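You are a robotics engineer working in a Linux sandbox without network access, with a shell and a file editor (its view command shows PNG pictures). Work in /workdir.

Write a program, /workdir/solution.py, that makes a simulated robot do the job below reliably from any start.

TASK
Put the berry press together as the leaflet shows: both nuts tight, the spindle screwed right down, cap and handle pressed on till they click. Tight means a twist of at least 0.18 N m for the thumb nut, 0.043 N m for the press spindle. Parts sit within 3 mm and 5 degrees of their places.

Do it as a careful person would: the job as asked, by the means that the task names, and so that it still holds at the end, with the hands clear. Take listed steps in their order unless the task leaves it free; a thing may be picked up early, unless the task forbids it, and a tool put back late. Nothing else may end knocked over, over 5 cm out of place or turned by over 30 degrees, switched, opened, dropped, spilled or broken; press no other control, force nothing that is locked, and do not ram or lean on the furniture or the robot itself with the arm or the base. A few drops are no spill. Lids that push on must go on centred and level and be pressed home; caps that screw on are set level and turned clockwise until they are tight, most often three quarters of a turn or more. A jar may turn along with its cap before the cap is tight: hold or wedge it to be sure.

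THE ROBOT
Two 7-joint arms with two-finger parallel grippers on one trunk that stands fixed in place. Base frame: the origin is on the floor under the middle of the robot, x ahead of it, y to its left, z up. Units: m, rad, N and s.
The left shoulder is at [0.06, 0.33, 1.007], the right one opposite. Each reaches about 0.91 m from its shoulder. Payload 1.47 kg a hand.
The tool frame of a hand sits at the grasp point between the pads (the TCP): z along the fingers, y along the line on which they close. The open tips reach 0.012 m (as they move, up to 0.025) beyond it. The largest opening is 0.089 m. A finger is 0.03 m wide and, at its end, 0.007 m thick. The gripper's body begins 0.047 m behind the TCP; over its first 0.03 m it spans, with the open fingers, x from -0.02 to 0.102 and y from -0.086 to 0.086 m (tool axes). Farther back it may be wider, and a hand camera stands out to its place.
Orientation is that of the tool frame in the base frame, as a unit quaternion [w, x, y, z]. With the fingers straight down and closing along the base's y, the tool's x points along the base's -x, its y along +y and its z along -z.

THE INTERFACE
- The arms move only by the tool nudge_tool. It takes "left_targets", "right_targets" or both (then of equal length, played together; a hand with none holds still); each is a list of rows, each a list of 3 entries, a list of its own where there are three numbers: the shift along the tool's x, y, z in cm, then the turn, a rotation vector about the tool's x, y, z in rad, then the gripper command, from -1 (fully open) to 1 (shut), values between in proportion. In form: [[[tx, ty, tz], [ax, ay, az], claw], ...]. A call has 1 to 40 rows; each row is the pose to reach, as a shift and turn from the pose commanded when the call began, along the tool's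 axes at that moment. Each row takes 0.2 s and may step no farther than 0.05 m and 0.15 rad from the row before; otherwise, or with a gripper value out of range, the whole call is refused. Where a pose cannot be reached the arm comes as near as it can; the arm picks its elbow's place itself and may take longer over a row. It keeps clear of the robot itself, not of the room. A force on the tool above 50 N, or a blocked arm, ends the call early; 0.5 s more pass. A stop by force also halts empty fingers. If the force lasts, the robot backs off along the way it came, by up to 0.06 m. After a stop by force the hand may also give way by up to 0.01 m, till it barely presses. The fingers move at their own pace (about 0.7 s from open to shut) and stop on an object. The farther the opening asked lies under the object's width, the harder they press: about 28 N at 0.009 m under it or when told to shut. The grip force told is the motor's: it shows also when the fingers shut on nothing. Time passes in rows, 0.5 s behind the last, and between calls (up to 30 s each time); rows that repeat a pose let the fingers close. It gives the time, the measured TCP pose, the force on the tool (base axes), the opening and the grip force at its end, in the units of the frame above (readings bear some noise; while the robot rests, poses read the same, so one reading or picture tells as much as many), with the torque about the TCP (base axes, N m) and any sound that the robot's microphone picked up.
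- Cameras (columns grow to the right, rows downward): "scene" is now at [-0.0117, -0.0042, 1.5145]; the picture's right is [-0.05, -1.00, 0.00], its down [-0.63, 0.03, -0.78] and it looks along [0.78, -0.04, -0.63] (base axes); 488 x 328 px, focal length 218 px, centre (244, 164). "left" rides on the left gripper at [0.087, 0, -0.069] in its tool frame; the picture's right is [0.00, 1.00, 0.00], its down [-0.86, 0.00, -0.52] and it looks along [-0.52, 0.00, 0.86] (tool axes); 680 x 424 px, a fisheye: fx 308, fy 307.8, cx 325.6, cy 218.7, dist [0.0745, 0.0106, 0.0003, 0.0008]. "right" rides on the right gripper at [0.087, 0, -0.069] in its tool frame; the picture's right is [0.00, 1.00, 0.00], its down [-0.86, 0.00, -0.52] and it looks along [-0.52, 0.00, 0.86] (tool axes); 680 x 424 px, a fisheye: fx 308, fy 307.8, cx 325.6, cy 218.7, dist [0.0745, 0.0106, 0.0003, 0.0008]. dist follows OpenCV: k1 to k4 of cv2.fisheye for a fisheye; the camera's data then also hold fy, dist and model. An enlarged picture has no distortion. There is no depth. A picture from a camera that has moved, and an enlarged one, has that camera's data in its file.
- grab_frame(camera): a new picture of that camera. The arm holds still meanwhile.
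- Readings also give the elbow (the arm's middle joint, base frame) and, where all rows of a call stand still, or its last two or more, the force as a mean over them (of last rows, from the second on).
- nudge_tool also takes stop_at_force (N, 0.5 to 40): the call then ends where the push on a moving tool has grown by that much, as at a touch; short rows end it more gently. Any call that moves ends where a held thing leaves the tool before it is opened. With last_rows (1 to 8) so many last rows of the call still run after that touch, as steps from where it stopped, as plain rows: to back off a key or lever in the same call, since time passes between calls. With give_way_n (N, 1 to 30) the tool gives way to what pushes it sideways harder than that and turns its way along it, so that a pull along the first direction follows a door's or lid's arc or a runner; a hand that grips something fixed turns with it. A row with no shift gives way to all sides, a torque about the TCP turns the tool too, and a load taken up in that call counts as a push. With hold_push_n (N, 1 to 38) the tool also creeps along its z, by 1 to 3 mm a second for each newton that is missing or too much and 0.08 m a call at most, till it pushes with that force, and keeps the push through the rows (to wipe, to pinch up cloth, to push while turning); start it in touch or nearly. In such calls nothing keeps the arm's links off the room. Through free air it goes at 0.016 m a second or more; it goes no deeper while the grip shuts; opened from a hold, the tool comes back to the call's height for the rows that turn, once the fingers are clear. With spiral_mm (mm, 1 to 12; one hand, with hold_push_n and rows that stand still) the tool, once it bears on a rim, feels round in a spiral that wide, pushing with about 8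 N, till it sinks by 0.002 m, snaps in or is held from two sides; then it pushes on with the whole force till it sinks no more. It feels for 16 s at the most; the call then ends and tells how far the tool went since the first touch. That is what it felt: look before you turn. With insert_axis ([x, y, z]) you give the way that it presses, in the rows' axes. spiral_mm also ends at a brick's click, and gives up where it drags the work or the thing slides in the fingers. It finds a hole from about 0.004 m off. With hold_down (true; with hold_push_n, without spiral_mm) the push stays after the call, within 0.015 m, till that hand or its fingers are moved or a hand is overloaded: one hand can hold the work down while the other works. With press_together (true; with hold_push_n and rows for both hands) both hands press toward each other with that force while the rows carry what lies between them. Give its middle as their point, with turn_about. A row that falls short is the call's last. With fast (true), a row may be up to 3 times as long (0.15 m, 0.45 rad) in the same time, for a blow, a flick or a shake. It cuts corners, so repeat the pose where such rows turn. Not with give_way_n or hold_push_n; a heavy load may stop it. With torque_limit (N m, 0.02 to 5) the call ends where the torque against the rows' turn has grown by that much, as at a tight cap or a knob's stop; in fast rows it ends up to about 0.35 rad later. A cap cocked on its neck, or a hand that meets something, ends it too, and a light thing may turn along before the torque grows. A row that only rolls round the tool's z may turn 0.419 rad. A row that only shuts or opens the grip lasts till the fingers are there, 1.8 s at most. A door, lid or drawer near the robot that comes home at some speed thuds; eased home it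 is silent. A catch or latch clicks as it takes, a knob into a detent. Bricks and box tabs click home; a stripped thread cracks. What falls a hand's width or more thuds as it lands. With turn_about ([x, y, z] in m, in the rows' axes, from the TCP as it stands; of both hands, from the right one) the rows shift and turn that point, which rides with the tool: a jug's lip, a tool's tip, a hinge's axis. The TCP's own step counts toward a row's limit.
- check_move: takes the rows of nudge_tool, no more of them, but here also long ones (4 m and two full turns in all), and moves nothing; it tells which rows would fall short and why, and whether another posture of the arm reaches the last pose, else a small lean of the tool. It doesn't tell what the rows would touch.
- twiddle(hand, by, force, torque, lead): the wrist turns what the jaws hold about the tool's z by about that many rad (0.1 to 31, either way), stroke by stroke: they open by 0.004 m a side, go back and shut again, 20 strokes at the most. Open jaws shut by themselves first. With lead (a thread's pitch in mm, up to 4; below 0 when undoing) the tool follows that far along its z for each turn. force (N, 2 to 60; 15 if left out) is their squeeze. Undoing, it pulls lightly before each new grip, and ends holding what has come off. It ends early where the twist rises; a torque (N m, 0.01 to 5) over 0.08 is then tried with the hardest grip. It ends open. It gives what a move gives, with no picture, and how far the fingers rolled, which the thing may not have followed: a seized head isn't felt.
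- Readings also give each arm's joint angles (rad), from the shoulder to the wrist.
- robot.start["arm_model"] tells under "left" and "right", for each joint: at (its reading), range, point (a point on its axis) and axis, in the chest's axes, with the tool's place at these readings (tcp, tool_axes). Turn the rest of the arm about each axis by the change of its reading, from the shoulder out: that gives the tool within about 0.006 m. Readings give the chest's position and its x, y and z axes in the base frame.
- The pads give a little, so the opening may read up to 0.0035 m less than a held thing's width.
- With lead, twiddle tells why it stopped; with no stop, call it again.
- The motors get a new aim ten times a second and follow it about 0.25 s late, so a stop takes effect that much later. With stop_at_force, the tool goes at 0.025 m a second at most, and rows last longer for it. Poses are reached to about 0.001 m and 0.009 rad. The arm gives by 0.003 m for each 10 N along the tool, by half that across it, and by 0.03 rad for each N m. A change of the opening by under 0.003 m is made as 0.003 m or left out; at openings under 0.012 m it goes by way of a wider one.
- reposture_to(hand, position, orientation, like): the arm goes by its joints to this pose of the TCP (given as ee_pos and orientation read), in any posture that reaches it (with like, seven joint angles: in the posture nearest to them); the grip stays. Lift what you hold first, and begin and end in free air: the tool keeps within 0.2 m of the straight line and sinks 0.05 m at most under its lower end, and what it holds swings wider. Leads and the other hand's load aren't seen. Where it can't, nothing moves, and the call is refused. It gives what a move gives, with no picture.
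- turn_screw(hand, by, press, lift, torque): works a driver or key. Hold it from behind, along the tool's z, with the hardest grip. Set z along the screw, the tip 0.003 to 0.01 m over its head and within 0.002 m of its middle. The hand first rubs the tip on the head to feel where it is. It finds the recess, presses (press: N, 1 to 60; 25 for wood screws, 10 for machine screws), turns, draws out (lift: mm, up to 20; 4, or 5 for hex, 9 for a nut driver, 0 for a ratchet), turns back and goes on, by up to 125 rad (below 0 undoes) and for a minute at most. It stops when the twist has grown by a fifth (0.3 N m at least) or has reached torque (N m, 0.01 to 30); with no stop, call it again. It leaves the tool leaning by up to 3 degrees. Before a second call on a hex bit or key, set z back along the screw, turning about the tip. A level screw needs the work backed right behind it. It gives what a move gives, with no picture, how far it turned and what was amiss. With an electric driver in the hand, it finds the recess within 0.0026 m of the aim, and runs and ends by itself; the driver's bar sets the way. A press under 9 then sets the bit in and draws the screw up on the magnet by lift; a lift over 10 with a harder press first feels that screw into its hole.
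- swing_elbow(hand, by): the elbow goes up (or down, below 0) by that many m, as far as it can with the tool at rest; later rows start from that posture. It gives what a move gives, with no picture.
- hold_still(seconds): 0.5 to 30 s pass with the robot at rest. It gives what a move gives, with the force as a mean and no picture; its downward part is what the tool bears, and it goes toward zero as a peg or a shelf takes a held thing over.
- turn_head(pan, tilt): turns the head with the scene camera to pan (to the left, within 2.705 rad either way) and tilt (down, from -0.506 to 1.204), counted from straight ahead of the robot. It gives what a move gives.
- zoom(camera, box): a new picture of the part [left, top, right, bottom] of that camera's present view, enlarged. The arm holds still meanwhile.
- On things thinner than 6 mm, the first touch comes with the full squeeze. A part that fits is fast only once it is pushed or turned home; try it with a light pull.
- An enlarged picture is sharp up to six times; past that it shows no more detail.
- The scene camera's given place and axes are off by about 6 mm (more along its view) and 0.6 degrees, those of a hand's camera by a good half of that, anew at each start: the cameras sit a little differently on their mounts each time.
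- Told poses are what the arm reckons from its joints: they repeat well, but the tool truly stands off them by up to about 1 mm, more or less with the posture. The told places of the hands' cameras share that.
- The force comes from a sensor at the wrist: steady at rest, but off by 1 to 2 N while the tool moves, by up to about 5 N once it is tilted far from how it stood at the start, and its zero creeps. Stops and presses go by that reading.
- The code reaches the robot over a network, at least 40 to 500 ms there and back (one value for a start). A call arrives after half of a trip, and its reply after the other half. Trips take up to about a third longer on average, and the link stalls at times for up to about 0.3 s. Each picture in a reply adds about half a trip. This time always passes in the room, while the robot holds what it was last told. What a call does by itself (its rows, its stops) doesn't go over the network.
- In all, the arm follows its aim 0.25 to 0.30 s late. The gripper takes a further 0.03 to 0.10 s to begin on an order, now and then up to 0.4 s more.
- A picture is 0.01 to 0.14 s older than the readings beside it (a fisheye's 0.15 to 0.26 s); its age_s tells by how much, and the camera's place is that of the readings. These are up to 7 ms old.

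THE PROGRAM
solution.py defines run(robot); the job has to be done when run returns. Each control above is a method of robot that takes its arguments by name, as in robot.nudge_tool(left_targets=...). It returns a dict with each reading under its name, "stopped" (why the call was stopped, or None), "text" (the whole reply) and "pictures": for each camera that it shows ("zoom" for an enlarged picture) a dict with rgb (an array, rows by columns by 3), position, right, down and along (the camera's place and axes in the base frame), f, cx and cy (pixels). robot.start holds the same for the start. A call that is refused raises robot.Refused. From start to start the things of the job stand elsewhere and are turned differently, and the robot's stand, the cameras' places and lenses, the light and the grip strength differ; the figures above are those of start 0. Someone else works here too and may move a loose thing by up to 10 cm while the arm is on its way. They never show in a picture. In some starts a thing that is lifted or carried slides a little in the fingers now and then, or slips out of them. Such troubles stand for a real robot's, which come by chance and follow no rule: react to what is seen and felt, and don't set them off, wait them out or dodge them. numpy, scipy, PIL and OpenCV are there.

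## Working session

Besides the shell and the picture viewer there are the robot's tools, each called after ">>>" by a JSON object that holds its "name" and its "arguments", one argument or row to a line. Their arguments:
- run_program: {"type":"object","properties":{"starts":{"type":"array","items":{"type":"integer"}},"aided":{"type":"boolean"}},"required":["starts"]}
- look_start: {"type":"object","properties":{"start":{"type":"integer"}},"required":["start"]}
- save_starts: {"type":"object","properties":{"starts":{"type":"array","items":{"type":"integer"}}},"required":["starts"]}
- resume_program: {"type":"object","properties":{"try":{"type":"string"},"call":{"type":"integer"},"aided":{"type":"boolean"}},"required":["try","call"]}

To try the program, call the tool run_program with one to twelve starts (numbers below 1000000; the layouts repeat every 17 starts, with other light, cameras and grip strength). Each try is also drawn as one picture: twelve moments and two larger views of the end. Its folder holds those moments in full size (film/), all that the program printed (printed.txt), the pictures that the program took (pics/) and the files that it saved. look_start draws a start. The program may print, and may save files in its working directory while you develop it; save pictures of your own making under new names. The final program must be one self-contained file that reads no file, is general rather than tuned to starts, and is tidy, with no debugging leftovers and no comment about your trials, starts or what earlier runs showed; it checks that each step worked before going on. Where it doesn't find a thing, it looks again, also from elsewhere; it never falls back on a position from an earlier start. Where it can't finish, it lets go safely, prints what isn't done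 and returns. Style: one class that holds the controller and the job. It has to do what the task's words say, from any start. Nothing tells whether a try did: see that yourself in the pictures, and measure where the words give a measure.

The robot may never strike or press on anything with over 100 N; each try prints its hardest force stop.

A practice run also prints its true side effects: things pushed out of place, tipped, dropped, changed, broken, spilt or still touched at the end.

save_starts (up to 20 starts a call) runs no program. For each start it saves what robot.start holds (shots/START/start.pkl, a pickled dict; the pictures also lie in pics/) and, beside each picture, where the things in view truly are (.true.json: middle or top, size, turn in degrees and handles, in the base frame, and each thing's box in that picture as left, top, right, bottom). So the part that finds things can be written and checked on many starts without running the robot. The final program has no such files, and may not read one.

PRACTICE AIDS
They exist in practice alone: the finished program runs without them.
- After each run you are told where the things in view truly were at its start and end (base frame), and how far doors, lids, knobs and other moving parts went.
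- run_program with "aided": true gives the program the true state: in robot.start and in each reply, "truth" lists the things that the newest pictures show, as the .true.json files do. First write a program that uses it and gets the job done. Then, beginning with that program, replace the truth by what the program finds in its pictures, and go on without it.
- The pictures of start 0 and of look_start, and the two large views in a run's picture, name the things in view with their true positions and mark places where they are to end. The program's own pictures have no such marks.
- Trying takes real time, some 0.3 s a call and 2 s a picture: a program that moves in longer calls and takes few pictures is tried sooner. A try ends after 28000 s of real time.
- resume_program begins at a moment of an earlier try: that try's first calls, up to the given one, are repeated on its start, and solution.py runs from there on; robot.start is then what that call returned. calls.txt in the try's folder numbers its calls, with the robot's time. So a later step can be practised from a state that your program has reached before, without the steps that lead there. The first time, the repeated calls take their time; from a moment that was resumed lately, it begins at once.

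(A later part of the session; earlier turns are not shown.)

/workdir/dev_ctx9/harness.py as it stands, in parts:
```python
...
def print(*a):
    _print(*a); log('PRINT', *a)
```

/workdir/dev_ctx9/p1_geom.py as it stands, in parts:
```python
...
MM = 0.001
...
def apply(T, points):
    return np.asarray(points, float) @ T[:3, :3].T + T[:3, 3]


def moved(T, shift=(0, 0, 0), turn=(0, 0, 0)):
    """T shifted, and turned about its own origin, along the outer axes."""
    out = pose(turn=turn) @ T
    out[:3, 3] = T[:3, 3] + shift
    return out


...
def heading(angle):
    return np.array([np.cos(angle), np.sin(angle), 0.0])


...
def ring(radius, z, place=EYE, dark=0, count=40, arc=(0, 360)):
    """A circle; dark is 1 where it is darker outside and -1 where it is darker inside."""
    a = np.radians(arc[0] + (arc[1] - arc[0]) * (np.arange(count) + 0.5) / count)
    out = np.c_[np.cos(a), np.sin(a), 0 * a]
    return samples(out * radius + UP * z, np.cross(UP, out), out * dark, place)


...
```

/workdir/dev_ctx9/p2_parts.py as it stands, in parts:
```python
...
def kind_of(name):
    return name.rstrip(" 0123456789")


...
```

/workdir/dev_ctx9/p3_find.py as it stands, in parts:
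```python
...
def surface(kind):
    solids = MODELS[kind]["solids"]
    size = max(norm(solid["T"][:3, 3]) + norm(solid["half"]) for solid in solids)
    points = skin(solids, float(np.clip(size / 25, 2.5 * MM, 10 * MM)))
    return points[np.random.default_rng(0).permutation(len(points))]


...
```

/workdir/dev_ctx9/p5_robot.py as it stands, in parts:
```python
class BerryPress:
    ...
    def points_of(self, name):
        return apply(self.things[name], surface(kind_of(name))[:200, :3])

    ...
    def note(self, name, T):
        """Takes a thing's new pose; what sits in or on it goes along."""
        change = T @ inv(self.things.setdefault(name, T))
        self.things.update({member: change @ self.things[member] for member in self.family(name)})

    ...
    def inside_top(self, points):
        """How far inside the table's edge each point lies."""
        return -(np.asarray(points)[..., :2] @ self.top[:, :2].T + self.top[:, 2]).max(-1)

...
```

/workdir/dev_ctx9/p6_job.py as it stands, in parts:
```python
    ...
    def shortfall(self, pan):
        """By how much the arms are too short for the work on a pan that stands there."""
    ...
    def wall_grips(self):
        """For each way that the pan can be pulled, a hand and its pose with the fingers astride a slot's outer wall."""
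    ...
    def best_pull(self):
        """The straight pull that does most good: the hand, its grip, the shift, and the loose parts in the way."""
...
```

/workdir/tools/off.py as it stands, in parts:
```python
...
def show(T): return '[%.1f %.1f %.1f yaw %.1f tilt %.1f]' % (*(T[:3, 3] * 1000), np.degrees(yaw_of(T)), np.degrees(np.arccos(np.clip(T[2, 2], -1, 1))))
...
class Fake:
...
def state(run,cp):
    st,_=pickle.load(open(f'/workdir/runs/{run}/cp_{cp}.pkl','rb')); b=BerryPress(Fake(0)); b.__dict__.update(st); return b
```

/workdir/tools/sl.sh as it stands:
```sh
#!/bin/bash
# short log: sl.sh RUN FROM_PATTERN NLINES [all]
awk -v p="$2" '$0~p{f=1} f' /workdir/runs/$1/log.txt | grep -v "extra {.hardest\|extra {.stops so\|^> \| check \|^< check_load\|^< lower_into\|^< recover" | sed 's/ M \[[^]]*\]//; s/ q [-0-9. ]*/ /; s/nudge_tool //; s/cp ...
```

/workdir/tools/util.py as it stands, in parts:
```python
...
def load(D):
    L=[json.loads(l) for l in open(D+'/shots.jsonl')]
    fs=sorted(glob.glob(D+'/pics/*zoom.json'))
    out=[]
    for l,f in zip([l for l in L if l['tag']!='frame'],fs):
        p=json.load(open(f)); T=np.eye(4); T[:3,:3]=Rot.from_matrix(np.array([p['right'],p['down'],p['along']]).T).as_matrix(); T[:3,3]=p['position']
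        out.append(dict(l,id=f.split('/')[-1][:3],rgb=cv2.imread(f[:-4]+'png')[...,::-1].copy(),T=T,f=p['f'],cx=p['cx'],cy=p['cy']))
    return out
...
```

```bash
cd /workdir; tools/sl.sh 040_start112 "===== put the yoke" 90; cat dev/p4_hand.py
```

```text
===== put the yoke on
< take  
  #305 picture 82 right f=363
    locate yoke 0.92
< locate True yoke [832.0 -251.4 739.8 yaw 10.8 tilt 0.0] d [0.31 -0.04 -0.21 | -0.00 0.00 -0.08]
  #307 t=647 right n=6 {'sf': 5} pos [826.0, -253.2, 768.6] F [-0.2, 0.0, 1.0] op 48.3 
< take  held [-3.92 0.00 29.36 | 177.27 -0.00 31.26]
  #309 t=651 right n=9 {'sf': 18} pos [826.1, -253.1, 808.2] F [-0.4, 0.2, -4.5] op 39.9 
  #311 picture 83 right f=291
    load 0 [-0.46 -0.12 -0.27 | -0.09 0.05 -0.06] 0.81
  #313 t=656 right n=12 {'sf': 3} pos [718.6, -450.2, 769.0] F [-0.3, 0.0, -4.4] op 39.9 STOP row 8 (right hand): asked
< let_go  yoke [724.9 -450.3 740.1 yaw 0.1 tilt 0.3] d 
< stage  yoke [724.9 -450.3 739.9 yaw 0.0 tilt 0.0] d [-106.73 -199.00 -0.08 | 0.00 -0.00 -10.86]
  #318 picture 84 right f=402
    locate yoke 0.81
< locate True yoke [725.2 -450.2 739.7 yaw 0.2 tilt 0.0] d [0.32 0.14 -0.16 | -0.00 -0.00 0.18]
  #320 t=664 right n=6 {'sf': 5} pos [725.2, -450.5, 766.6] F [0.1, 0.1, 0.6] op 50.8 
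< take  held [0.43 0.00 26.87 | 180.00 -0.00 -0.00]
  #322 t=668 right n=9 {'sf': 18} pos [725.3, -449.8, 806.5] F [0.2, 0.0, -5.0] op 39.9 
  #324 picture 85 right f=288
    load 0 [-0.67 -0.08 -0.87 | 0.01 0.25 0.07] 0.78
    load 0.08 [-0.68 -0.08 -0.92 | 0.01 0.27 0.07] 0.79
    load 0.08 [0.05 0.14 1.49 | -0.04 0.48 -0.01] 0.47
    load 0.08 [0.22 -0.22 8.35 | -0.05 -0.03 -0.18] 0.20
  #325 picture 86 right f=403
    locate pan 0.79
< locate True pan [589.0 51.3 739.5 yaw -3.0 tilt 0.2] d [-0.28 0.24 -0.12 | -0.01 0.01 -0.22]
  #327 t=680 right n=25 {'sf': 4} pos [588.4, 51.2, 956.6] F [0.1, -0.1, -3.4] op 39.9 STOP row 23 (right hand): asked
OFF yoke True [0.22 0.49 -0.30 | 0.20 0.11 -0.24]
< let_go  yoke [588.8 51.3 929.7 yaw -3.2 tilt 0.3] d 
  #330 picture 87 right f=386
CONFIRM yoke [-0.54 0.65 0.24 | -0.57 -0.27 -0.20] 0.80
CHECKPOINT 330 put the yoke on t=683 cpu 94
===== screw nut 1 on
  #333 picture 88 right f=1708
    locate nut 1 0.72
< locate True nut 1 [621.2 -215.5 739.9 yaw 12.6 tilt 0.0] d [0.74 -0.20 0.24 | -0.00 0.00 -0.24]
  #335 t=691 right n=7 {'sf': 5} pos [621.4, -215.4, 769.0] F [0.3, 0.1, 0.6] op 38.9 
< take  held [-0.42 0.00 29.08 | 180.00 -0.00 0.00]
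  #337 t=695 right n=9 {'sf': 18} pos [620.6, -215.2, 808.6] F [0.2, -0.2, 0.3] op 30.0 
  #339 picture 89 right f=1157
    load 0 [0.20 -0.17 -0.38 | -0.11 -0.27 0.05] 0.50
    load 0.08 [0.34 -0.17 -0.53 | -0.12 -0.22 0.05] 0.50
    load 0.08 [0.30 -0.12 9.14 | -0.10 -0.19 0.02] 0.34
    load 0.08 [0.11 -0.12 9.45 | -0.13 -0.03 0.03] 0.33
  #340 picture 90 right f=464
    locate pan 0.85
< locate True pan [588.6 51.1 738.8 yaw -2.9 tilt 0.3] d [-0.33 -0.17 -0.68 | 0.09 0.32 0.08]
  #342 t=703 right n=10 {'sf': 4} pos [489.3, 55.7, 986.3] F [0.4, 0.4, 0.8] op 30.0 STOP row 7 (right hand): asked
OFF nut 1 True [0.21 0.09 -1.01 | 0.26 -0.09 -0.13]
  #343 t=707 right n=18 {'hold_push_n': 5, 'give_way_n': 1.5, 'torque_limit': 0.2} pos [488.8, 54.5, 985.8] F [0.4, -0.7, 4.8] op 30.0 
  #344 t=709 right n=8 {'sf': 5} pos [488.9, 54.5, 985.8] F [0.0, -0.2, -0.4] op 30.0 STOP row 5 (right hand): asked
CATCH nut 1 [0.00 -0.10 0.00 | -0.16 -0.00 -0.08] [488.8 54.5 985.8 yaw -87.6 tilt 0.5]
  #345 t=770 twiddle right n=0 {'by': 25, 'lead': 1.25, 'force': 15, 'torque': 0.27} pos [488.8, 55.5, 982.8] F [0.2, 0.0, 0.5] op 44.7 
     extra {'fingers rolled': 16.232, 'strokes': 6}
  #346 t=832 twiddle right n=0 {'by': 25, 'lead': 1.25, 'force': 15, 'torque': 0.27} pos [488.8, 55.2, 979.7] F [0.2, -0.2, 0.6] op 44.7 
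     extra {'fingers rolled': 15.708, 'strokes': 6}
  #347 t=866 twiddle right n=0 {'by': 25, 'lead': 1.25, 'force': 15, 'torque': 0.27} pos [488.8, 55.5, 979.1] F [0.1, -0.3, 0.5] op 45.1 STOP the twist at the wrist rose to the torque asked 
     extra {'fingers rolled': 3.316, 'strokes': 4}
  #351 t=872 right n=11 {'sf': 3} pos [489.1, 55.1, 991.1] F [0.5, 0.0, 0.9] op 0.0 STOP row 7 (right hand): asked
RISE nut 1 -0.1 the twist at the wrist rose to the torque asked for
CHECKPOINT 352 screw nut 1 on t=873 cpu 96
===== screw nut 2 on
< take  
< turn_over False 
< make_room False 
< stage FAILED RuntimeError('no grip was found on the nut 2')
PRINT Trouble: no grip was found on the nut 2

  #354 t=907 right n=11 {'sf': 12} pos [489.3, 55.1, 1050.8] F [0.3, -0.2, 0.3] op 4.0 
< take  
< turn_over False 
< make_room False 
< stage FAILED RuntimeError('no grip was found on the nut 2')
PRINT Trouble: no grip was found on the nut 2

< take  
< turn_over False 
< make_room False 
< stage FAILED RuntimeError('no grip was found on the nut 2')
PRINT Trouble: no grip was found on the nut 2

< take  
< turn_over False 
< make_room False 
< stage FAILED RuntimeError('no grip was found on the nut 2')
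PRINT Trouble: no grip was found on the nut 2

< take  
< turn_over False 


# ---------------------------------------------------------------- the hand and the arm

SHOULDERS = dict(left=np.array([0.06, 0.33, 1.007]), right=np.array([0.06, -0.33, 1.007]))
OTHER = dict(left="right", right="left")
UPPER_ARM, FOREARM, WRIST_BACK, WRIST_ASIDE = 0.2977, 0.3512, 0.2467, 0.076
WIDEST, ROOM = 0.0888, 0.009
EASY_POSTURE = [-0.35, -0.3, 0.0, 2.0, 0.0, 1.5, -0.35]     # joint angles of a parked arm with its elbow straight up
DOWN = pose(turn=(np.pi, 0, 0))
MOUNT = pose((0.0866, 0, -0.0692), (0, -0.5436, 0)) @ flat(yaw=np.pi / 2)


def upright(position, yaw, lean=(0, 0)):
    """A tool pose with the fingers down; they lean toward the level vector lean, by its length."""
    return moved(flat(*position, yaw) @ DOWN, turn=(lean[1], -lean[0], 0))


def bearing(hand, point):
    return np.arctan2(point[1] - SHOULDERS[hand][1], point[0] - SHOULDERS[hand][0])


def coordinates(hand, T, roll=0.0):
    """Position, yaw and lean of a tool pose; the yaw is counted as the wrist would get there."""
    turn = swing(-UP, T[:3, 2])
    yaw = yaw_of(pose(turn=-turn) @ T @ DOWN)
    middle = bearing(hand, T[:3, 3]) + roll
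    return np.array([*T[:3, 3], middle + wrap(yaw - middle), -turn[1], turn[0]])


def fingertip(opening):
    """How far the fingers reach beyond the TCP."""
    return np.interp(opening, [0, 0.022, 0.045, 0.067, 0.089], [0.0245, 0.025, 0.0237, 0.0196, 0.0122])


def finger_solids(opening):
    gap, tip = opening / 2 / MM, fingertip(opening) / MM
    sections = [(gap, gap + 7.2, tip - 18, tip), (gap, gap + 12, tip - 40, tip - 18),
                (gap + 2, gap + 18, tip - 52, tip - 36), (gap + 8, gap + 32, -52, tip - 50), (0, gap + 43, -80, -47)]
    return [slab(15, (outer - inner) / 2, z0, z1, at(0, side * (inner + outer) / 2))
            for inner, outer, z0, z1 in sections for side in (1, -1)] + [slab(21, 52, -77, -47)]


HAND_BODY = [slab(36, 54, -150, -72), slab(12, 17, -125, -75, at(-42)), slab(21, 25, -80, -47, at(83)),
             slab(25, 25, -105, -62, at(87)), slab(25, 15, -135, -90, at(55)), tube(56, -300, -150)]


def wrist_point(hand, T):
    flange = T[:3, 3] - WRIST_BACK * T[:3, 2]
    inward = SHOULDERS[hand] - flange
    return flange + WRIST_ASIDE * unit(inward - T[:3, 2] * (inward @ T[:3, 2]))


def stretch(hand, T):
    """The distance from shoulder to wrist as a share of the arm's length."""
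    return norm(wrist_point(hand, T) - SHOULDERS[hand]) / (UPPER_ARM + FOREARM)


def forearm_solid(hand, T):
    """The forearm in the base frame, for an elbow that is about halfway up."""
    wrist = wrist_point(hand, T)
    length = min(norm(wrist - SHOULDERS[hand]), UPPER_ARM + FOREARM)
    way = unit(SHOULDERS[hand] - wrist)
    bend = np.arccos(np.clip((length ** 2 + FOREARM ** 2 - UPPER_ARM ** 2) / (2 * length * FOREARM), -1, 1))
    return tube(55, -60, FOREARM / MM, 0, pose(wrist, swing(UP, unit(way + 0.5 * np.tan(bend) * unit(UP - way * way[2])))))


def backed(T, length):
    """The tool drawn back along its fingers."""
    return moved(T, -length * T[:3, 2])


def drawn_in(hand, T, most=0.975):
    """The pose moved toward the shoulder, on the level, until the arm reaches it."""
    for _ in range(60):
        if stretch(hand, T) <= most:
            break
        T = moved(T, -0.005 * heading(bearing(hand, T[:3, 3])))
    return T


def strain(hand, poses, opening, table, rise=0.04, most_lean=1.1):
    """How awkward each of a stack of tool poses, and rising from it, is for the arm; infinite where it won't do."""
    place, across, along = poses[:, :3, 3], poses[:, :3, 0], poses[:, :3, 2]
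    lean = np.arccos(np.clip(-along[:, 2], -1, 1))
    inward = SHOULDERS[hand] - place + WRIST_BACK * along
    outward = -unit(inward - along * (inward * along).sum(1, keepdims=True))
    level = unit((place - SHOULDERS[hand]) * [1, 1, 0])
    ahead = level + (along - UP) * (level * along).sum(1, keepdims=True) / np.minimum(along[:, 2:] - 1, -0.1)
    roll = np.arccos(np.clip((across * ahead).sum(1), -1, 1))
    spans = [np.linalg.norm(inward + WRIST_ASIDE * outward - shift, axis=1) for shift in (0, UP * rise, -rise * along)]
    reach = np.max(spans, axis=0) / (UPPER_ARM + FOREARM)
    camera = place[:, 2] + 0.104 * across[:, 2] - 0.047 * along[:, 2] - 0.025 * np.abs(poses[:, 2, 1])
    tips = place[:, 2] + fingertip(opening) * along[:, 2] - np.abs(poses[:, 2, :2]) @ [0.015, opening / 2 + 0.007]
    able = (lean < most_lean) & (roll < 2.8) & (reach < 0.988) & (camera > table + 0.007) & (tips > table + 0.7 * MM)
    return np.where(able, 0.7 * lean + 0.5 * lean ** 2 + 0.08 * roll ** 2 + 8 * np.maximum(reach - 0.93, 0), np.inf)


@functools.cache
def grips(kind, final):
    """Grips on a part: the tool's pose in the part's frame, the width held, and a cost.

    A leaning finger gets down to a low part only with its corner, so the spot may lie off the pad's middle."""
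    found = []
    for number, (spot, width, depth) in enumerate(HOLDS[kind][:1] if final else HOLDS[kind]):
        most, tip = LEANS.get(kind, 0) if final else 180, fingertip(width * MM) / MM
        offsets = [(0, depth)]
        if not final:
            offsets += [(0, tip - 6), (0, tip - 3.5)] + [(side * aside, tip - back) for side in (1, -1)
                                                         for aside, back in ((6, 9), (10, 6.5), (10, 4.5), (12, 3))]
        for degrees, side, (aside, deep) in itertools.product(range(-most, most + 1, 10), (0, 180), offsets):
            found.append((spot @ tipped(degrees, side) @ DOWN @ at(-aside, 0, -deep), width * MM,
                          0.5 * number + 0.02 * abs(aside) + 0.02 * abs(deep - depth) + 0.02 * abs(degrees) * final))
    return [(grip, width, cost) for grip, width, cost in found
            if distance(apply(inv(grip), surface(kind)[:, :3]), finger_solids(width + 3 * MM) + HAND_BODY).min() > 0]


@functools.cache
def hand_skin(opening):
    return skin(finger_solids(opening) + HAND_BODY[:5], 6 * MM)[:, :3]


def meeting(kind, giver, first, width, table):
    """How the other hand can take over a part from the grip first, to hold it from above.

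    Gives that hand's grip and its width, and the part's pose as they meet; None if the hands would collide."""
    giving = placed(finger_solids(width) + finger_solids(width + ROOM) + HAND_BODY, first)
    across = unit(SHOULDERS[OTHER[giver]] - SHOULDERS[giver])
    (spot, span, depth), best = HOLDS[kind][0], (np.inf, None)
    for shallower, turn, side in itertools.product((0, 4), turned(EYE, SYMMETRY[kind], 30), (0, 180)):
        second = turn @ spot @ at(degrees=side) @ DOWN @ at(z=-depth - shallower)
        level = pose(turn=swing(unit(first[:3, 2] - second[:3, 2]), across))
        poses = np.array([pose((0.5, 0, table + 0.4), across * roll) @ level for roll in np.radians(range(0, 360, 15))])
        costs = strain(giver, poses @ first, 0, table, 0, 1.7) + strain(OTHER[giver], poses @ second, 0, table, 0, 1.7)
        if costs.min() + 0.1 * shallower < best[0]:
            swept = [apply(backed(second, back), hand_skin(span * MM + ROOM)) for back in (0, 0.02, 0.04)]
            if distance(np.vstack([*swept, apply(second, hand_skin(span * MM))]), giving).min() > 2.5 * MM:
                best = costs.min() + 0.1 * shallower, (second, span * MM, poses[costs.argmin()])
    return best[1]
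```

```bash
cd /workdir; cat tools/off.py; cat tools/dry.py; ls runs/040_start112; cat dev/e11.py
```

```text
# offline access to the program
import sys,time,json,traceback; sys.path.insert(0,'/workdir/tools')
from lv import *
log=lambda *a:None
PARTS=sorted(glob.glob('/workdir/dev/p[0-9]*.py'))
exec(compile(''.join(open(p).read() for p in PARTS),'/tmp/prog.py','exec')); open('/tmp/prog.py','w').write(''.join(open(p).read() for p in PARTS))
def show(T): return '[%.1f %.1f %.1f yaw %.1f tilt %.1f]' % (*(T[:3, 3] * 1000), np.degrees(yaw_of(T)), np.degrees(np.arccos(np.clip(T[2, 2], -1, 1))))
def rel(T): return '[%.2f %.2f %.2f | %.2f %.2f %.2f]' % (*(T[:3, 3] * 1000), *np.degrees(turn_of(T)))
def truth(s):
    th={}
    for f in glob.glob(f'/workdir/shots/{s%17}/pics/*.true.json'):
        for t in json.load(open(f))['things']: th[(t['name'],*t['centre'][:2])]=t
    out=[]
    for t in th.values():
        k=t['name'].split()[-1]; T=flat(*t['centre'][:2],0.74,np.radians(t['yaw']))
        if k=='pan': T=T@at(0,13.5)
        if k=='stave': T=T@at(0,0,6,90)
        if k!='spindle': out.append((k,T))
    return out
class Fake:
    Refused=ValueError
    def __init__(s,n=0): s.start=pickle.load(open(f'/workdir/shots/{n%17}/start.pkl','rb'))
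def lviews(D,ids=None):
    V=views(D,ids)
    for v in V:
        if 'fingers' not in v: v['fingers']=placed(finger_solids(v['opening']),inv(MOUNT)) if 'opening' in v else []
        v.setdefault('load',[])
    return V
def overlay(b,v,name,T,gain=1.6,size=500,pad=25,without=()):
    s=outline(MODELS[kind_of(name)],inv(v['T'])@T,v,b.covers(v,name,*without)); im=(255*(v['rgb']/255.)**(1/gain)).astype(np.uint8)
    if len(s['index'])<4: return cv2.resize(im,(size,size))
    off,st=find_edges(v,s,3.0); px=s['pixels']; lo=np.maximum(px.min(0)-pad,0).astype(int); hi=np.minimum(px.max(0)+pad,680).astype(int)
    im=im[lo[1]:hi[1],lo[0]:hi[0]]; k=size/max(im.shape[:2]); im=cv2.resize(im,None,fx=k,fy=k,interpolation=cv2.INTER_CUBIC)
    for p,o,t in zip((px-lo+0.5)*k-0.5,off,st): cv2.circle(im,(int(p[0]*8),int(p[1]*8)),9,(0,255,255) if abs(o)<1.5 and t>0.4 else (255,0,255),-1,cv2.LINE_AA,3)
    return im
def state(run,cp):
    st,_=pickle.load(open(f'/workdir/runs/{run}/cp_{cp}.pkl','rb')); b=BerryPress(Fake(0)); b.__dict__.update(st); return b
from off import *
import traceback
class Dry(BerryPress):
    def __init__(s,n):
        super().__init__(Fake(n)); s.__dict__.update(pickle.load(open(f'/workdir/v/world{n}.pkl','rb'))); s.hand='left'; s.notes=[]; s.worst=1
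        for k,T in list(s.things.items()):
            if k not in s.hosts: s.note(k,resting(kind_of(k),T,s.table) if k!='pan' else flat(*T[:2,3],s.table,yaw_of(T)))
        for h in SHOULDERS: s.hand=h; s.setp(upright(SHOULDERS[h]*[1,1.4,1]+[0.36,0,0.09],0.0))
    def setp(s,T):
        x,y,z,w=Rotation.from_matrix(T[:3,:3]).as_quat(); s.reading[s.hand+'_ee_pos']=T[:3,3].copy(); s.reading[s.hand+'_orientation']=[w,x,y,z]
        q=list(s.reading[s.hand+'_joint angles']); q[6]=0; s.reading[s.hand+'_joint angles']=q
    def play(s,poses,**o):
        s.setp(poses[-1]); s.reading[s.hand+'_opening']=s.gap[s.hand] or getattr(s,'w',0)
    def travel(s,goal):
        mv=s.move
        def move(*ways,**k):
            cl=s.cloud(); op=s.opening() if s.load else max(s.opening(),s.gap[s.hand]); R=s.route(ways,0.02,0.2,0)
            c=[s.clearance(s.hand,T,op,cl,s.carried()) for T in R]
            if min(c)<min(0.002,c[0]-0.001): s.notes.append('TIGHT%.0f@%d/%d'%(min(c)*1000,np.argmin(c),len(c)))
            mv(*ways,**k)
        s.move=move; super().travel(goal); del s.move
    def grip(s,name,grip,width):
        s.w=width; T=s.things[name]@grip; super().grip(name,grip,width); s.notes.append('%s%s%.0f'%(name.replace('stave ','s').replace(' ','')+':',s.hand[0],np.degrees(np.arccos(min(1,-T[2,2])))))
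    def hand_over(s,grip,width,place):
        name,held=s.load; s.travel(place@inv(held)); g=s.hand; s.load=None; s.park(); s.hand=OTHER[g]; s.setp(place@grip); s.load=name,inv(grip); s.span=s.w=width; s.gap[s.hand]=0; s.reading[s.hand+'_opening']=width
        s.notes.append('PASS%.0f/%.0f'%tuple(np.degrees(np.arccos(-T[2,2])) for T in (place@inv(held),place@grip)))
    def locate(s,name,reach=0): return True
    def check_load(s,held): pass
    def look_for(s,name): del s.lost[name]
    def call(s,*a,**k): return {}
    def confirm(s,name,seat): s.things[name]=seat
    def reaches(s,hand,ways): s.use(hand); return True
    def lower_into(s,host,seat,depth):
        T=s.things[host]@seat@inv(s.load[1]); s.travel(drawn_in(s.hand,moved(T,UP*(depth+0.018)),0.99)); s.move(T)
    def press_on(s,n): s.put_in(n)
    def screw_on(s,n):
        seat=s.insert(n); s.let_go(SEATS[kind_of(n)][0]); s.things[n]=seat; s.things[n][2,3]=s.things['pan'][2,3]+THREADS[kind_of(n)][2]*MM
    def pull_pan(s,hand,grip,shift): s.notes.append('pull %s %s'%(hand[0],(shift[:2]*1000).round())); s.note('pan',moved(s.things['pan'],shift))
    def get_ready(s): pass
if __name__=='__main__':
  for n in map(int,sys.argv[1:]):
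    b=Dry(n); t=time.time()
    try:
        for words,step in b.steps(): step()
    except Exception as e:
        b.notes.append('FAIL '+words+' '+(repr(e) if isinstance(e,RuntimeError) else traceback.format_exc()))
    print(n,'t%.0f'%(time.time()-t),'short %.0f'%(1000*b.shortfall(b.things['pan'])),' '.join(x for x in b.notes if not (x[0]=='s' and x[1].isdigit() and x.endswith('l0'))),flush=True)
calls.txt
cp_101.pkl
cp_140.pkl
cp_155.pkl
cp_170.pkl
cp_185.pkl
cp_200.pkl
cp_215.pkl
cp_231.pkl
cp_246.pkl
cp_261.pkl
cp_277.pkl
cp_301.pkl
cp_330.pkl
cp_352.pkl
cp_60.pkl
cp_84.pkl
film
film.png
log.txt
pics
printed.txt
solution.py
views.pkl
def run(robot):
    b = restore(robot); b.verbose = False
    done = getattr(b, 'done', 0)
    try:
        for k, (words, step) in enumerate(b.steps()):
            if k < done: continue
            log('=====', words)
            ok = b.persist(step)
            if not ok:
                print('GAVE UP at', words); break
            b.done = k + 1; checkpoint(b, words)
        else: print('ALL DONE')
        b.lost = {}; b.persist(b.park)
    except Exception:
        print(traceback.format_exc()[-600:]); log(traceback.format_exc())
    print('t %.0f calls %d cpu %.0f' % (b.reading['t'], COUNT['calls'], time.process_time()))
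```

```bash
cd /workdir; cat > /tmp/a.py <<'E'
from off import *
for cp in 60,84:
    b=state('040_start112',cp)
    print(cp,'short',b.shortfall(b.things['pan']))
    for k,T in b.things.items():
        if k not in b.hosts or k=='spindle': print('  ',k,show(T),b.hosts.get(k))
    r=b.best_pull(); print(r and (r[0],r[2],r[3]))
    print([(round(np.degrees(w[0])),round(w[1],2),w[2]) for w in b.wall_grips()])
b=Fake(0)
import pickle
w=pickle.load(open('/workdir/v/world10.pkl','rb'))
for k,T in w['things'].items():
    if k not in w['hosts'] or k=='spindle': print('  ',k,show(T),w['hosts'].get(k))
E
tools/py /tmp/a.py; ls runs/040_start112/film
```

```text
60 short 0.12007603158290328
   leaflet [803.2 48.3 741.8 yaw 3.2 tilt 0.0] None
   rack [583.4 309.8 740.5 yaw 166.4 tilt 0.0] None
   block [594.9 -119.6 740.2 yaw 90.4 tilt 0.0] None
   yoke [831.6 -251.3 740.0 yaw 10.9 tilt 0.0] None
   hoop [418.8 129.0 740.4 yaw 0.0 tilt 0.0] None
   ram [432.9 315.6 739.9 yaw 0.0 tilt 0.0] None
   cap [457.7 -156.5 740.3 yaw 0.0 tilt 0.0] None
   nut 1 [620.5 -215.3 739.7 yaw 12.8 tilt 0.0] None
   nut 2 [568.8 -373.4 740.0 yaw 10.8 tilt 0.0] None
   sieve [663.0 -363.1 739.7 yaw 0.0 tilt 0.0] None
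   spindle [703.1 -31.6 746.4 yaw -97.1 tilt 82.7] None
   handle [479.2 -280.3 740.3 yaw 106.9 tilt 0.0] None
   pan [626.6 103.0 739.9 yaw -3.4 tilt 0.0] None
('left', array([-0.0411, -0.0566,  0.    ]), {'hoop'})
[(109, np.float64(0.03), 'left'), (-116, np.float64(0.0), 'left'), (-71, np.float64(0.44), 'left')]
84 short 0.04995847038279661
   leaflet [803.2 48.3 741.8 yaw 3.2 tilt 0.0] None
   rack [583.4 309.8 740.5 yaw 166.4 tilt 0.0] None
   block [594.9 -119.6 740.2 yaw 90.4 tilt 0.0] None
   yoke [831.6 -251.3 740.0 yaw 10.9 tilt 0.0] None
   ram [432.9 315.6 739.9 yaw 0.0 tilt 0.0] None
   cap [457.7 -156.5 740.3 yaw 0.0 tilt 0.0] None
   nut 1 [620.5 -215.3 739.7 yaw 12.8 tilt 0.0] None
   nut 2 [568.8 -373.4 740.0 yaw 10.8 tilt 0.0] None
   sieve [663.0 -363.1 739.7 yaw 0.0 tilt 0.0] None
   spindle [703.1 -31.6 746.4 yaw -97.1 tilt 82.7] None
   handle [479.2 -280.3 740.3 yaw 106.9 tilt 0.0] None
   pan [589.5 50.9 739.7 yaw -2.8 tilt 0.1] None
   hoop [425.8 174.5 739.9 yaw 150.0 tilt 0.0] None
None
[(65, np.float64(0.77), 'right'), (110, np.float64(0.02), 'right'), (-115, np.float64(0.0), 'left'), (-70, np.float64(0.4), 'left')]
   pan [621.5 109.2 742.9 yaw -3.2 tilt 0.3] None
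   leaflet [800.1 52.3 746.2 yaw 4.1 tilt 0.0] None
   rack [589.8 365.8 741.7 yaw 166.5 tilt 0.0] None
   block [596.3 -118.6 740.9 yaw 90.9 tilt 0.0] None
   yoke [834.8 -248.8 736.1 yaw 11.2 tilt 0.0] None
   hoop [413.7 133.9 742.7 yaw -0.0 tilt 0.0] None
   ram [426.7 320.8 741.3 yaw 0.0 tilt 0.0] None
   cap [460.9 -156.0 741.1 yaw 0.0 tilt 0.0] None
   nut 1 [572.4 -373.8 743.1 yaw 8.9 tilt 0.0] None
   nut 2 [622.8 -212.7 742.4 yaw 14.9 tilt 0.0] None
   sieve [665.6 -361.8 741.5 yaw 0.0 tilt 0.0] None
   spindle [693.4 -25.3 747.7 yaw -94.0 tilt 82.7] None
   handle [482.9 -279.4 739.8 yaw 106.9 tilt 0.0] None
00_0s.png
01_24s.png
02_76s.png
03_106s.png
04_140s.png
05_179s.png
06_241s.png
07_334s.png
08_416s.png
09_526s.png
10_689s.png
11_941s.png
```

View /workdir/runs/040_start112/film.png

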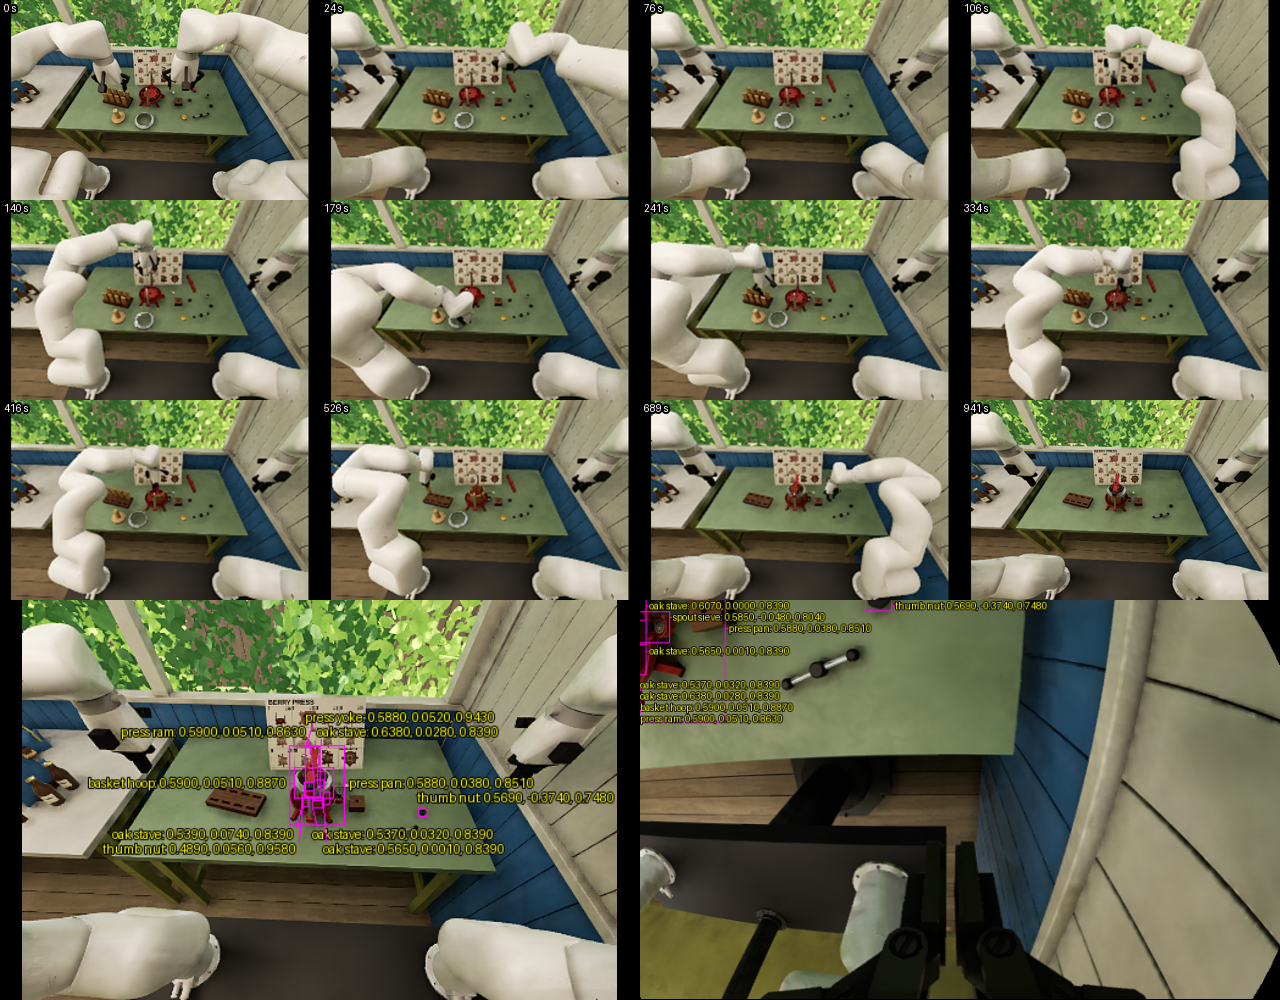

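```bash
cd /workdir; cat > /tmp/a.py <<'E'
from off import *
def why(b):
    pan=b.things['pan']
    trees = {name: spatial.cKDTree(apply(T, surface(kind_of(name))[:, :3])[:, :2]) for name, T in b.things.items() if name != "pan" and name not in b.hosts}
    body, feet = b.points_of("pan")[:, :2], apply(pan, ring(110, 0, count=12)[:, :3])
    body = np.vstack([body, apply(pan, ring(116, 0, count=8, arc=(-22.5, 337.5))[:, :3])[:, :2]])
    now={name: tree.query(body)[0].min() for name, tree in trees.items()}
    print({k:round(v*1000) for k,v in now.items() if v<0.1})
    for deg in range(-180,-100,6):
        blocking=set()
        for length in np.arange(0.01,0.25,0.01):
            shift=heading(np.radians(deg))*length
            rooms = {name: tree.query(body + shift[:2])[0].min() for name, tree in trees.items()}
            blocking |= {name for name in rooms if rooms[name] < min(0.018, now[name] - MM)}
            if blocking & {"rack", "block", "leaflet"} or b.inside_top(feet + shift).min() < 0.02: break
        print(deg,round(length,2),blocking,'short %.0f'%(1000*b.shortfall(moved(pan,shift))))
b=state('040_start112',60)
why(b)
b2=state('040_start112',140)
b.note('rack',b2.things['rack'])
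why(b); print(b.best_pull()[2:])
b=state('040_start112',84);b.note('rack',b2.things['rack']); why(b); print(b.best_pull())
print([(round(np.degrees(w[0])),round(w[1],2),w[2]) for w in b.wall_grips()])
E
tools/py /tmp/a.py; sed -n '/def spot_stand/,/def survey/p' dev/p5_robot.py; sed -n '/def survey/,$p' dev/p5_robot.py
```

```text
{'leaflet': 58, 'rack': 7, 'block': 77, 'hoop': 26, 'spindle': 47}
-180 0.01 {'hoop', 'rack'} short 104
-174 0.01 {'hoop', 'rack'} short 104
-168 0.01 {'hoop', 'rack'} short 104
-162 0.02 {'hoop', 'rack'} short 88
-156 0.02 {'hoop', 'rack'} short 89
-150 0.02 {'hoop', 'rack'} short 90
-144 0.03 {'hoop', 'rack'} short 77
-138 0.03 {'hoop', 'rack'} short 80
-132 0.03 {'hoop', 'rack'} short 83
-126 0.08 {'hoop', 'block'} short 34
-120 0.07 {'hoop', 'block'} short 53
-114 0.07 {'block', 'spindle'} short 63
-108 0.07 {'block', 'spindle'} short 74
-102 0.07 {'block', 'spindle'} short 91
{'leaflet': 58, 'rack': 28, 'block': 77, 'hoop': 26, 'spindle': 47}
-180 0.16 {'hoop'} short 0
-174 0.16 {'hoop'} short 0
-168 0.17 {'hoop'} short 0
-162 0.17 {'hoop'} short 0
-156 0.18 {'hoop'} short 0
-150 0.19 {'hoop'} short 0
-144 0.15 {'hoop', 'block'} short 0
-138 0.11 {'hoop', 'block'} short 6
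-132 0.08 {'hoop', 'block'} short 24
-126 0.08 {'hoop', 'block'} short 34
-120 0.07 {'hoop', 'block'} short 53
-114 0.07 {'block', 'spindle'} short 63
-108 0.07 {'block', 'spindle'} short 74
-102 0.07 {'block', 'spindle'} short 91
(array([-0.0743, -0.0669,  0.    ]), {'hoop'})
{'leaflet': 98, 'rack': 80, 'block': 25, 'spindle': 30, 'hoop': 25}
-180 0.13 {'hoop'} short 0
-174 0.13 {'hoop'} short 0
-168 0.13 {'hoop'} short 0
-162 0.13 {'hoop'} short 0
-156 0.02 {'hoop', 'block'} short 22
-150 0.02 {'hoop', 'block'} short 23
-144 0.02 {'hoop', 'block'} short 25
-138 0.02 {'block'} short 27
-132 0.01 {'block'} short 38
-126 0.01 {'block'} short 40
-120 0.01 {'block'} short 41
-114 0.01 {'block'} short 42
-108 0.01 {'block'} short 44
-102 0.01 {'block'} short 45
('right', array([[ 0.9414,  0.3373,  0.0005,  0.5684],
       [ 0.3373, -0.9414,  0.0007,  0.1094],
       [ 0.0007, -0.0005, -1.    ,  0.8194],
       [ 0.    ,  0.    ,  0.    ,  1.    ]]), array([-0.0401,  0.0446,  0.    ]), {'hoop'})
[(65, np.float64(0.77), 'right'), (110, np.float64(0.02), 'right'), (-115, np.float64(0.0), 'left'), (-70, np.float64(0.4), 'left')]
    def spot_stand(self, name, views):
        """Searches the views for the pan, the rack or the block, which may have been moved with all that is in them."""
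        members, shape, least = self.family(name), "full rack" if name == "rack" else name, 0.3
        if name in self.things:
            T, support = self.fit(name, self.things[name], views, 4 * MM, 0.3 * MM)
            if support > 0.5:
                self.note(name, T)
                return True
            shape, least = self.as_built(name), 0.24 if name == "pan" else 0.4
        merit, T = self.search(shape, views, self.table, members)
        log('    spot stand', name, '%.2f' % merit, T is not None and show(T))
        if merit > least:
            self.note(name, self.fit(shape, T, views, 4 * MM, 0.3 * MM, without=members)[0] if name in self.things else T)
        return merit > least

    # ------------------------------------------------------------ getting to know the table

    def overview(self, hand, x, y):
        """A picture from high over this point of the table."""
        self.use(hand)
        if not self.load:
            self.gap[hand] = WIDEST
        self.travel(drawn_in(hand, upright((x, y, 1.09), 0.0, (0.45, 0))))
        return self.picture((121, 0, 531, 290))

    def sweep(self, x):
        """Pictures of the whole table, from a row of points at that distance."""
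        views = []
        for hand, side in ("left", 1), ("right", -1):
            views += [self.overview(hand, x, side * y) for y in (0.42, 0.12)]
            self.tone.setdefault(hand, table_tone(views[-2:]))
        return views

    def find_pan(self, views):
        """The bowl gives the pan's middle; the posts give its turn, and the spout which way round it is."""
        for height in [self.table] if self.table else [0.74, 0.71, 0.77, 0.68, 0.80]:
            merit, bowl = self.search("bowl", views, height)
            if merit > 0.15:
                view = min(views, key=lambda view: norm(project(view, apply(inv(view["T"]), bowl[:3, 3])) - view["centre"]))
                fits = [self.fit("pan", T, [view], 6 * MM, 0.01, 0.004) for T in turned(bowl, 5)[:36]]
                T, support = max(fits, key=lambda fit: fit[1])
                if support > 0.6:
                    spout = [sum(likeness("spout", view, turn)[0] for view in views) for turn in turned(T, 180)]
                    self.note("pan", turned(T, 180)[np.argmax(spout)])
                    self.table = self.table or T[2, 3]
                    return True
        return False

    def find_leaflet(self, views):
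        """The leaflet stands in the way of the arms and shows pictures of the parts, so it has to be known."""
        for view in views:
            self.prepare(view, "leaflet")
        shifts, found = np.mgrid[-0.3:0.3:0.012, -0.4:0.4:0.012, 0:1].reshape(3, -1).T, []
        for yaw in np.arange(-0.7, 0.7, 0.05):
            T = flat(0.85, 0, self.table, yaw)
            scores = sum(likeness("leaflet", view, T, shifts) for view in views)
            found.append((scores.max(), moved(T, shifts[scores.argmax()])))
        fits = [self.fit("leaflet", T, views, 0.025) for _, T in sorted(found, key=lambda guess: -guess[0])[:4]]
        self.things["leaflet"] = self.fit("leaflet", max(fits, key=lambda fit: fit[1])[0], views, 0.008)[0]

    def find_top(self, views):
        spots = np.mgrid[0.2:1.1:0.01, -0.9:0.9:0.01, 0:1].T[0] + UP * self.table
        bare = np.zeros(spots.shape[:2], bool)
        for view in views:
            where = project(view, apply(inv(view["T"]), spots)).astype(np.float32)
            bare |= cv2.remap(cv2.blur(view["maps"]["table"], (9, 9)), where, None, cv2.INTER_NEAREST) > 0.9
        pieces, _ = ndimage.label(bare)
        self.top = spatial.ConvexHull(spots[pieces == np.bincount(pieces[bare]).argmax(), :2]).equations

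    def inside_top(self, points):
        """How far inside the table's edge each point lies."""
        return -(np.asarray(points)[..., :2] @ self.top[:, :2].T + self.top[:, 2]).max(-1)

    def find_things(self, views):
        """Finds what is still missing, the surest matches first; gives whether all is known now."""
        if "rack" not in self.things and self.spot_stand("rack", views):
            self.things.update(zip(STAVES, (self.things["rack"] @ slot for slot in RACK_SLOTS)))
            self.hosts.update(dict.fromkeys(STAVES, "rack"))
        if "block" not in self.things:
            self.spot_stand("block", views)
        parts = ["yoke", "hoop", "ram", "cap", "handle", *NUTS, "sieve", "spindle"]
        for least, name in itertools.product((0.45, 0.3), parts):
            if name not in self.things:
                self.spot(name, views, least)
        return all(name in self.things for name in ["rack", "block", *parts])

    def survey(self):
    def survey(self):
        """Finds the table and all things on it, from further viewpoints where need be; gives the pictures."""
        self.use("right")
        self.park()
        views = []
        for x in 0.56, 0.46, 0.66:
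            latest = self.sweep(x)
            views += latest
            if "pan" not in self.things and self.find_pan(latest):
                self.find_top(latest)
                self.find_leaflet(latest[1::2])
            if "pan" in self.things and self.find_things(latest):
                break
        if "pan" not in self.things or "rack" not in self.things:
            raise RuntimeError("the pan and the rack were not both found")
        return views
```

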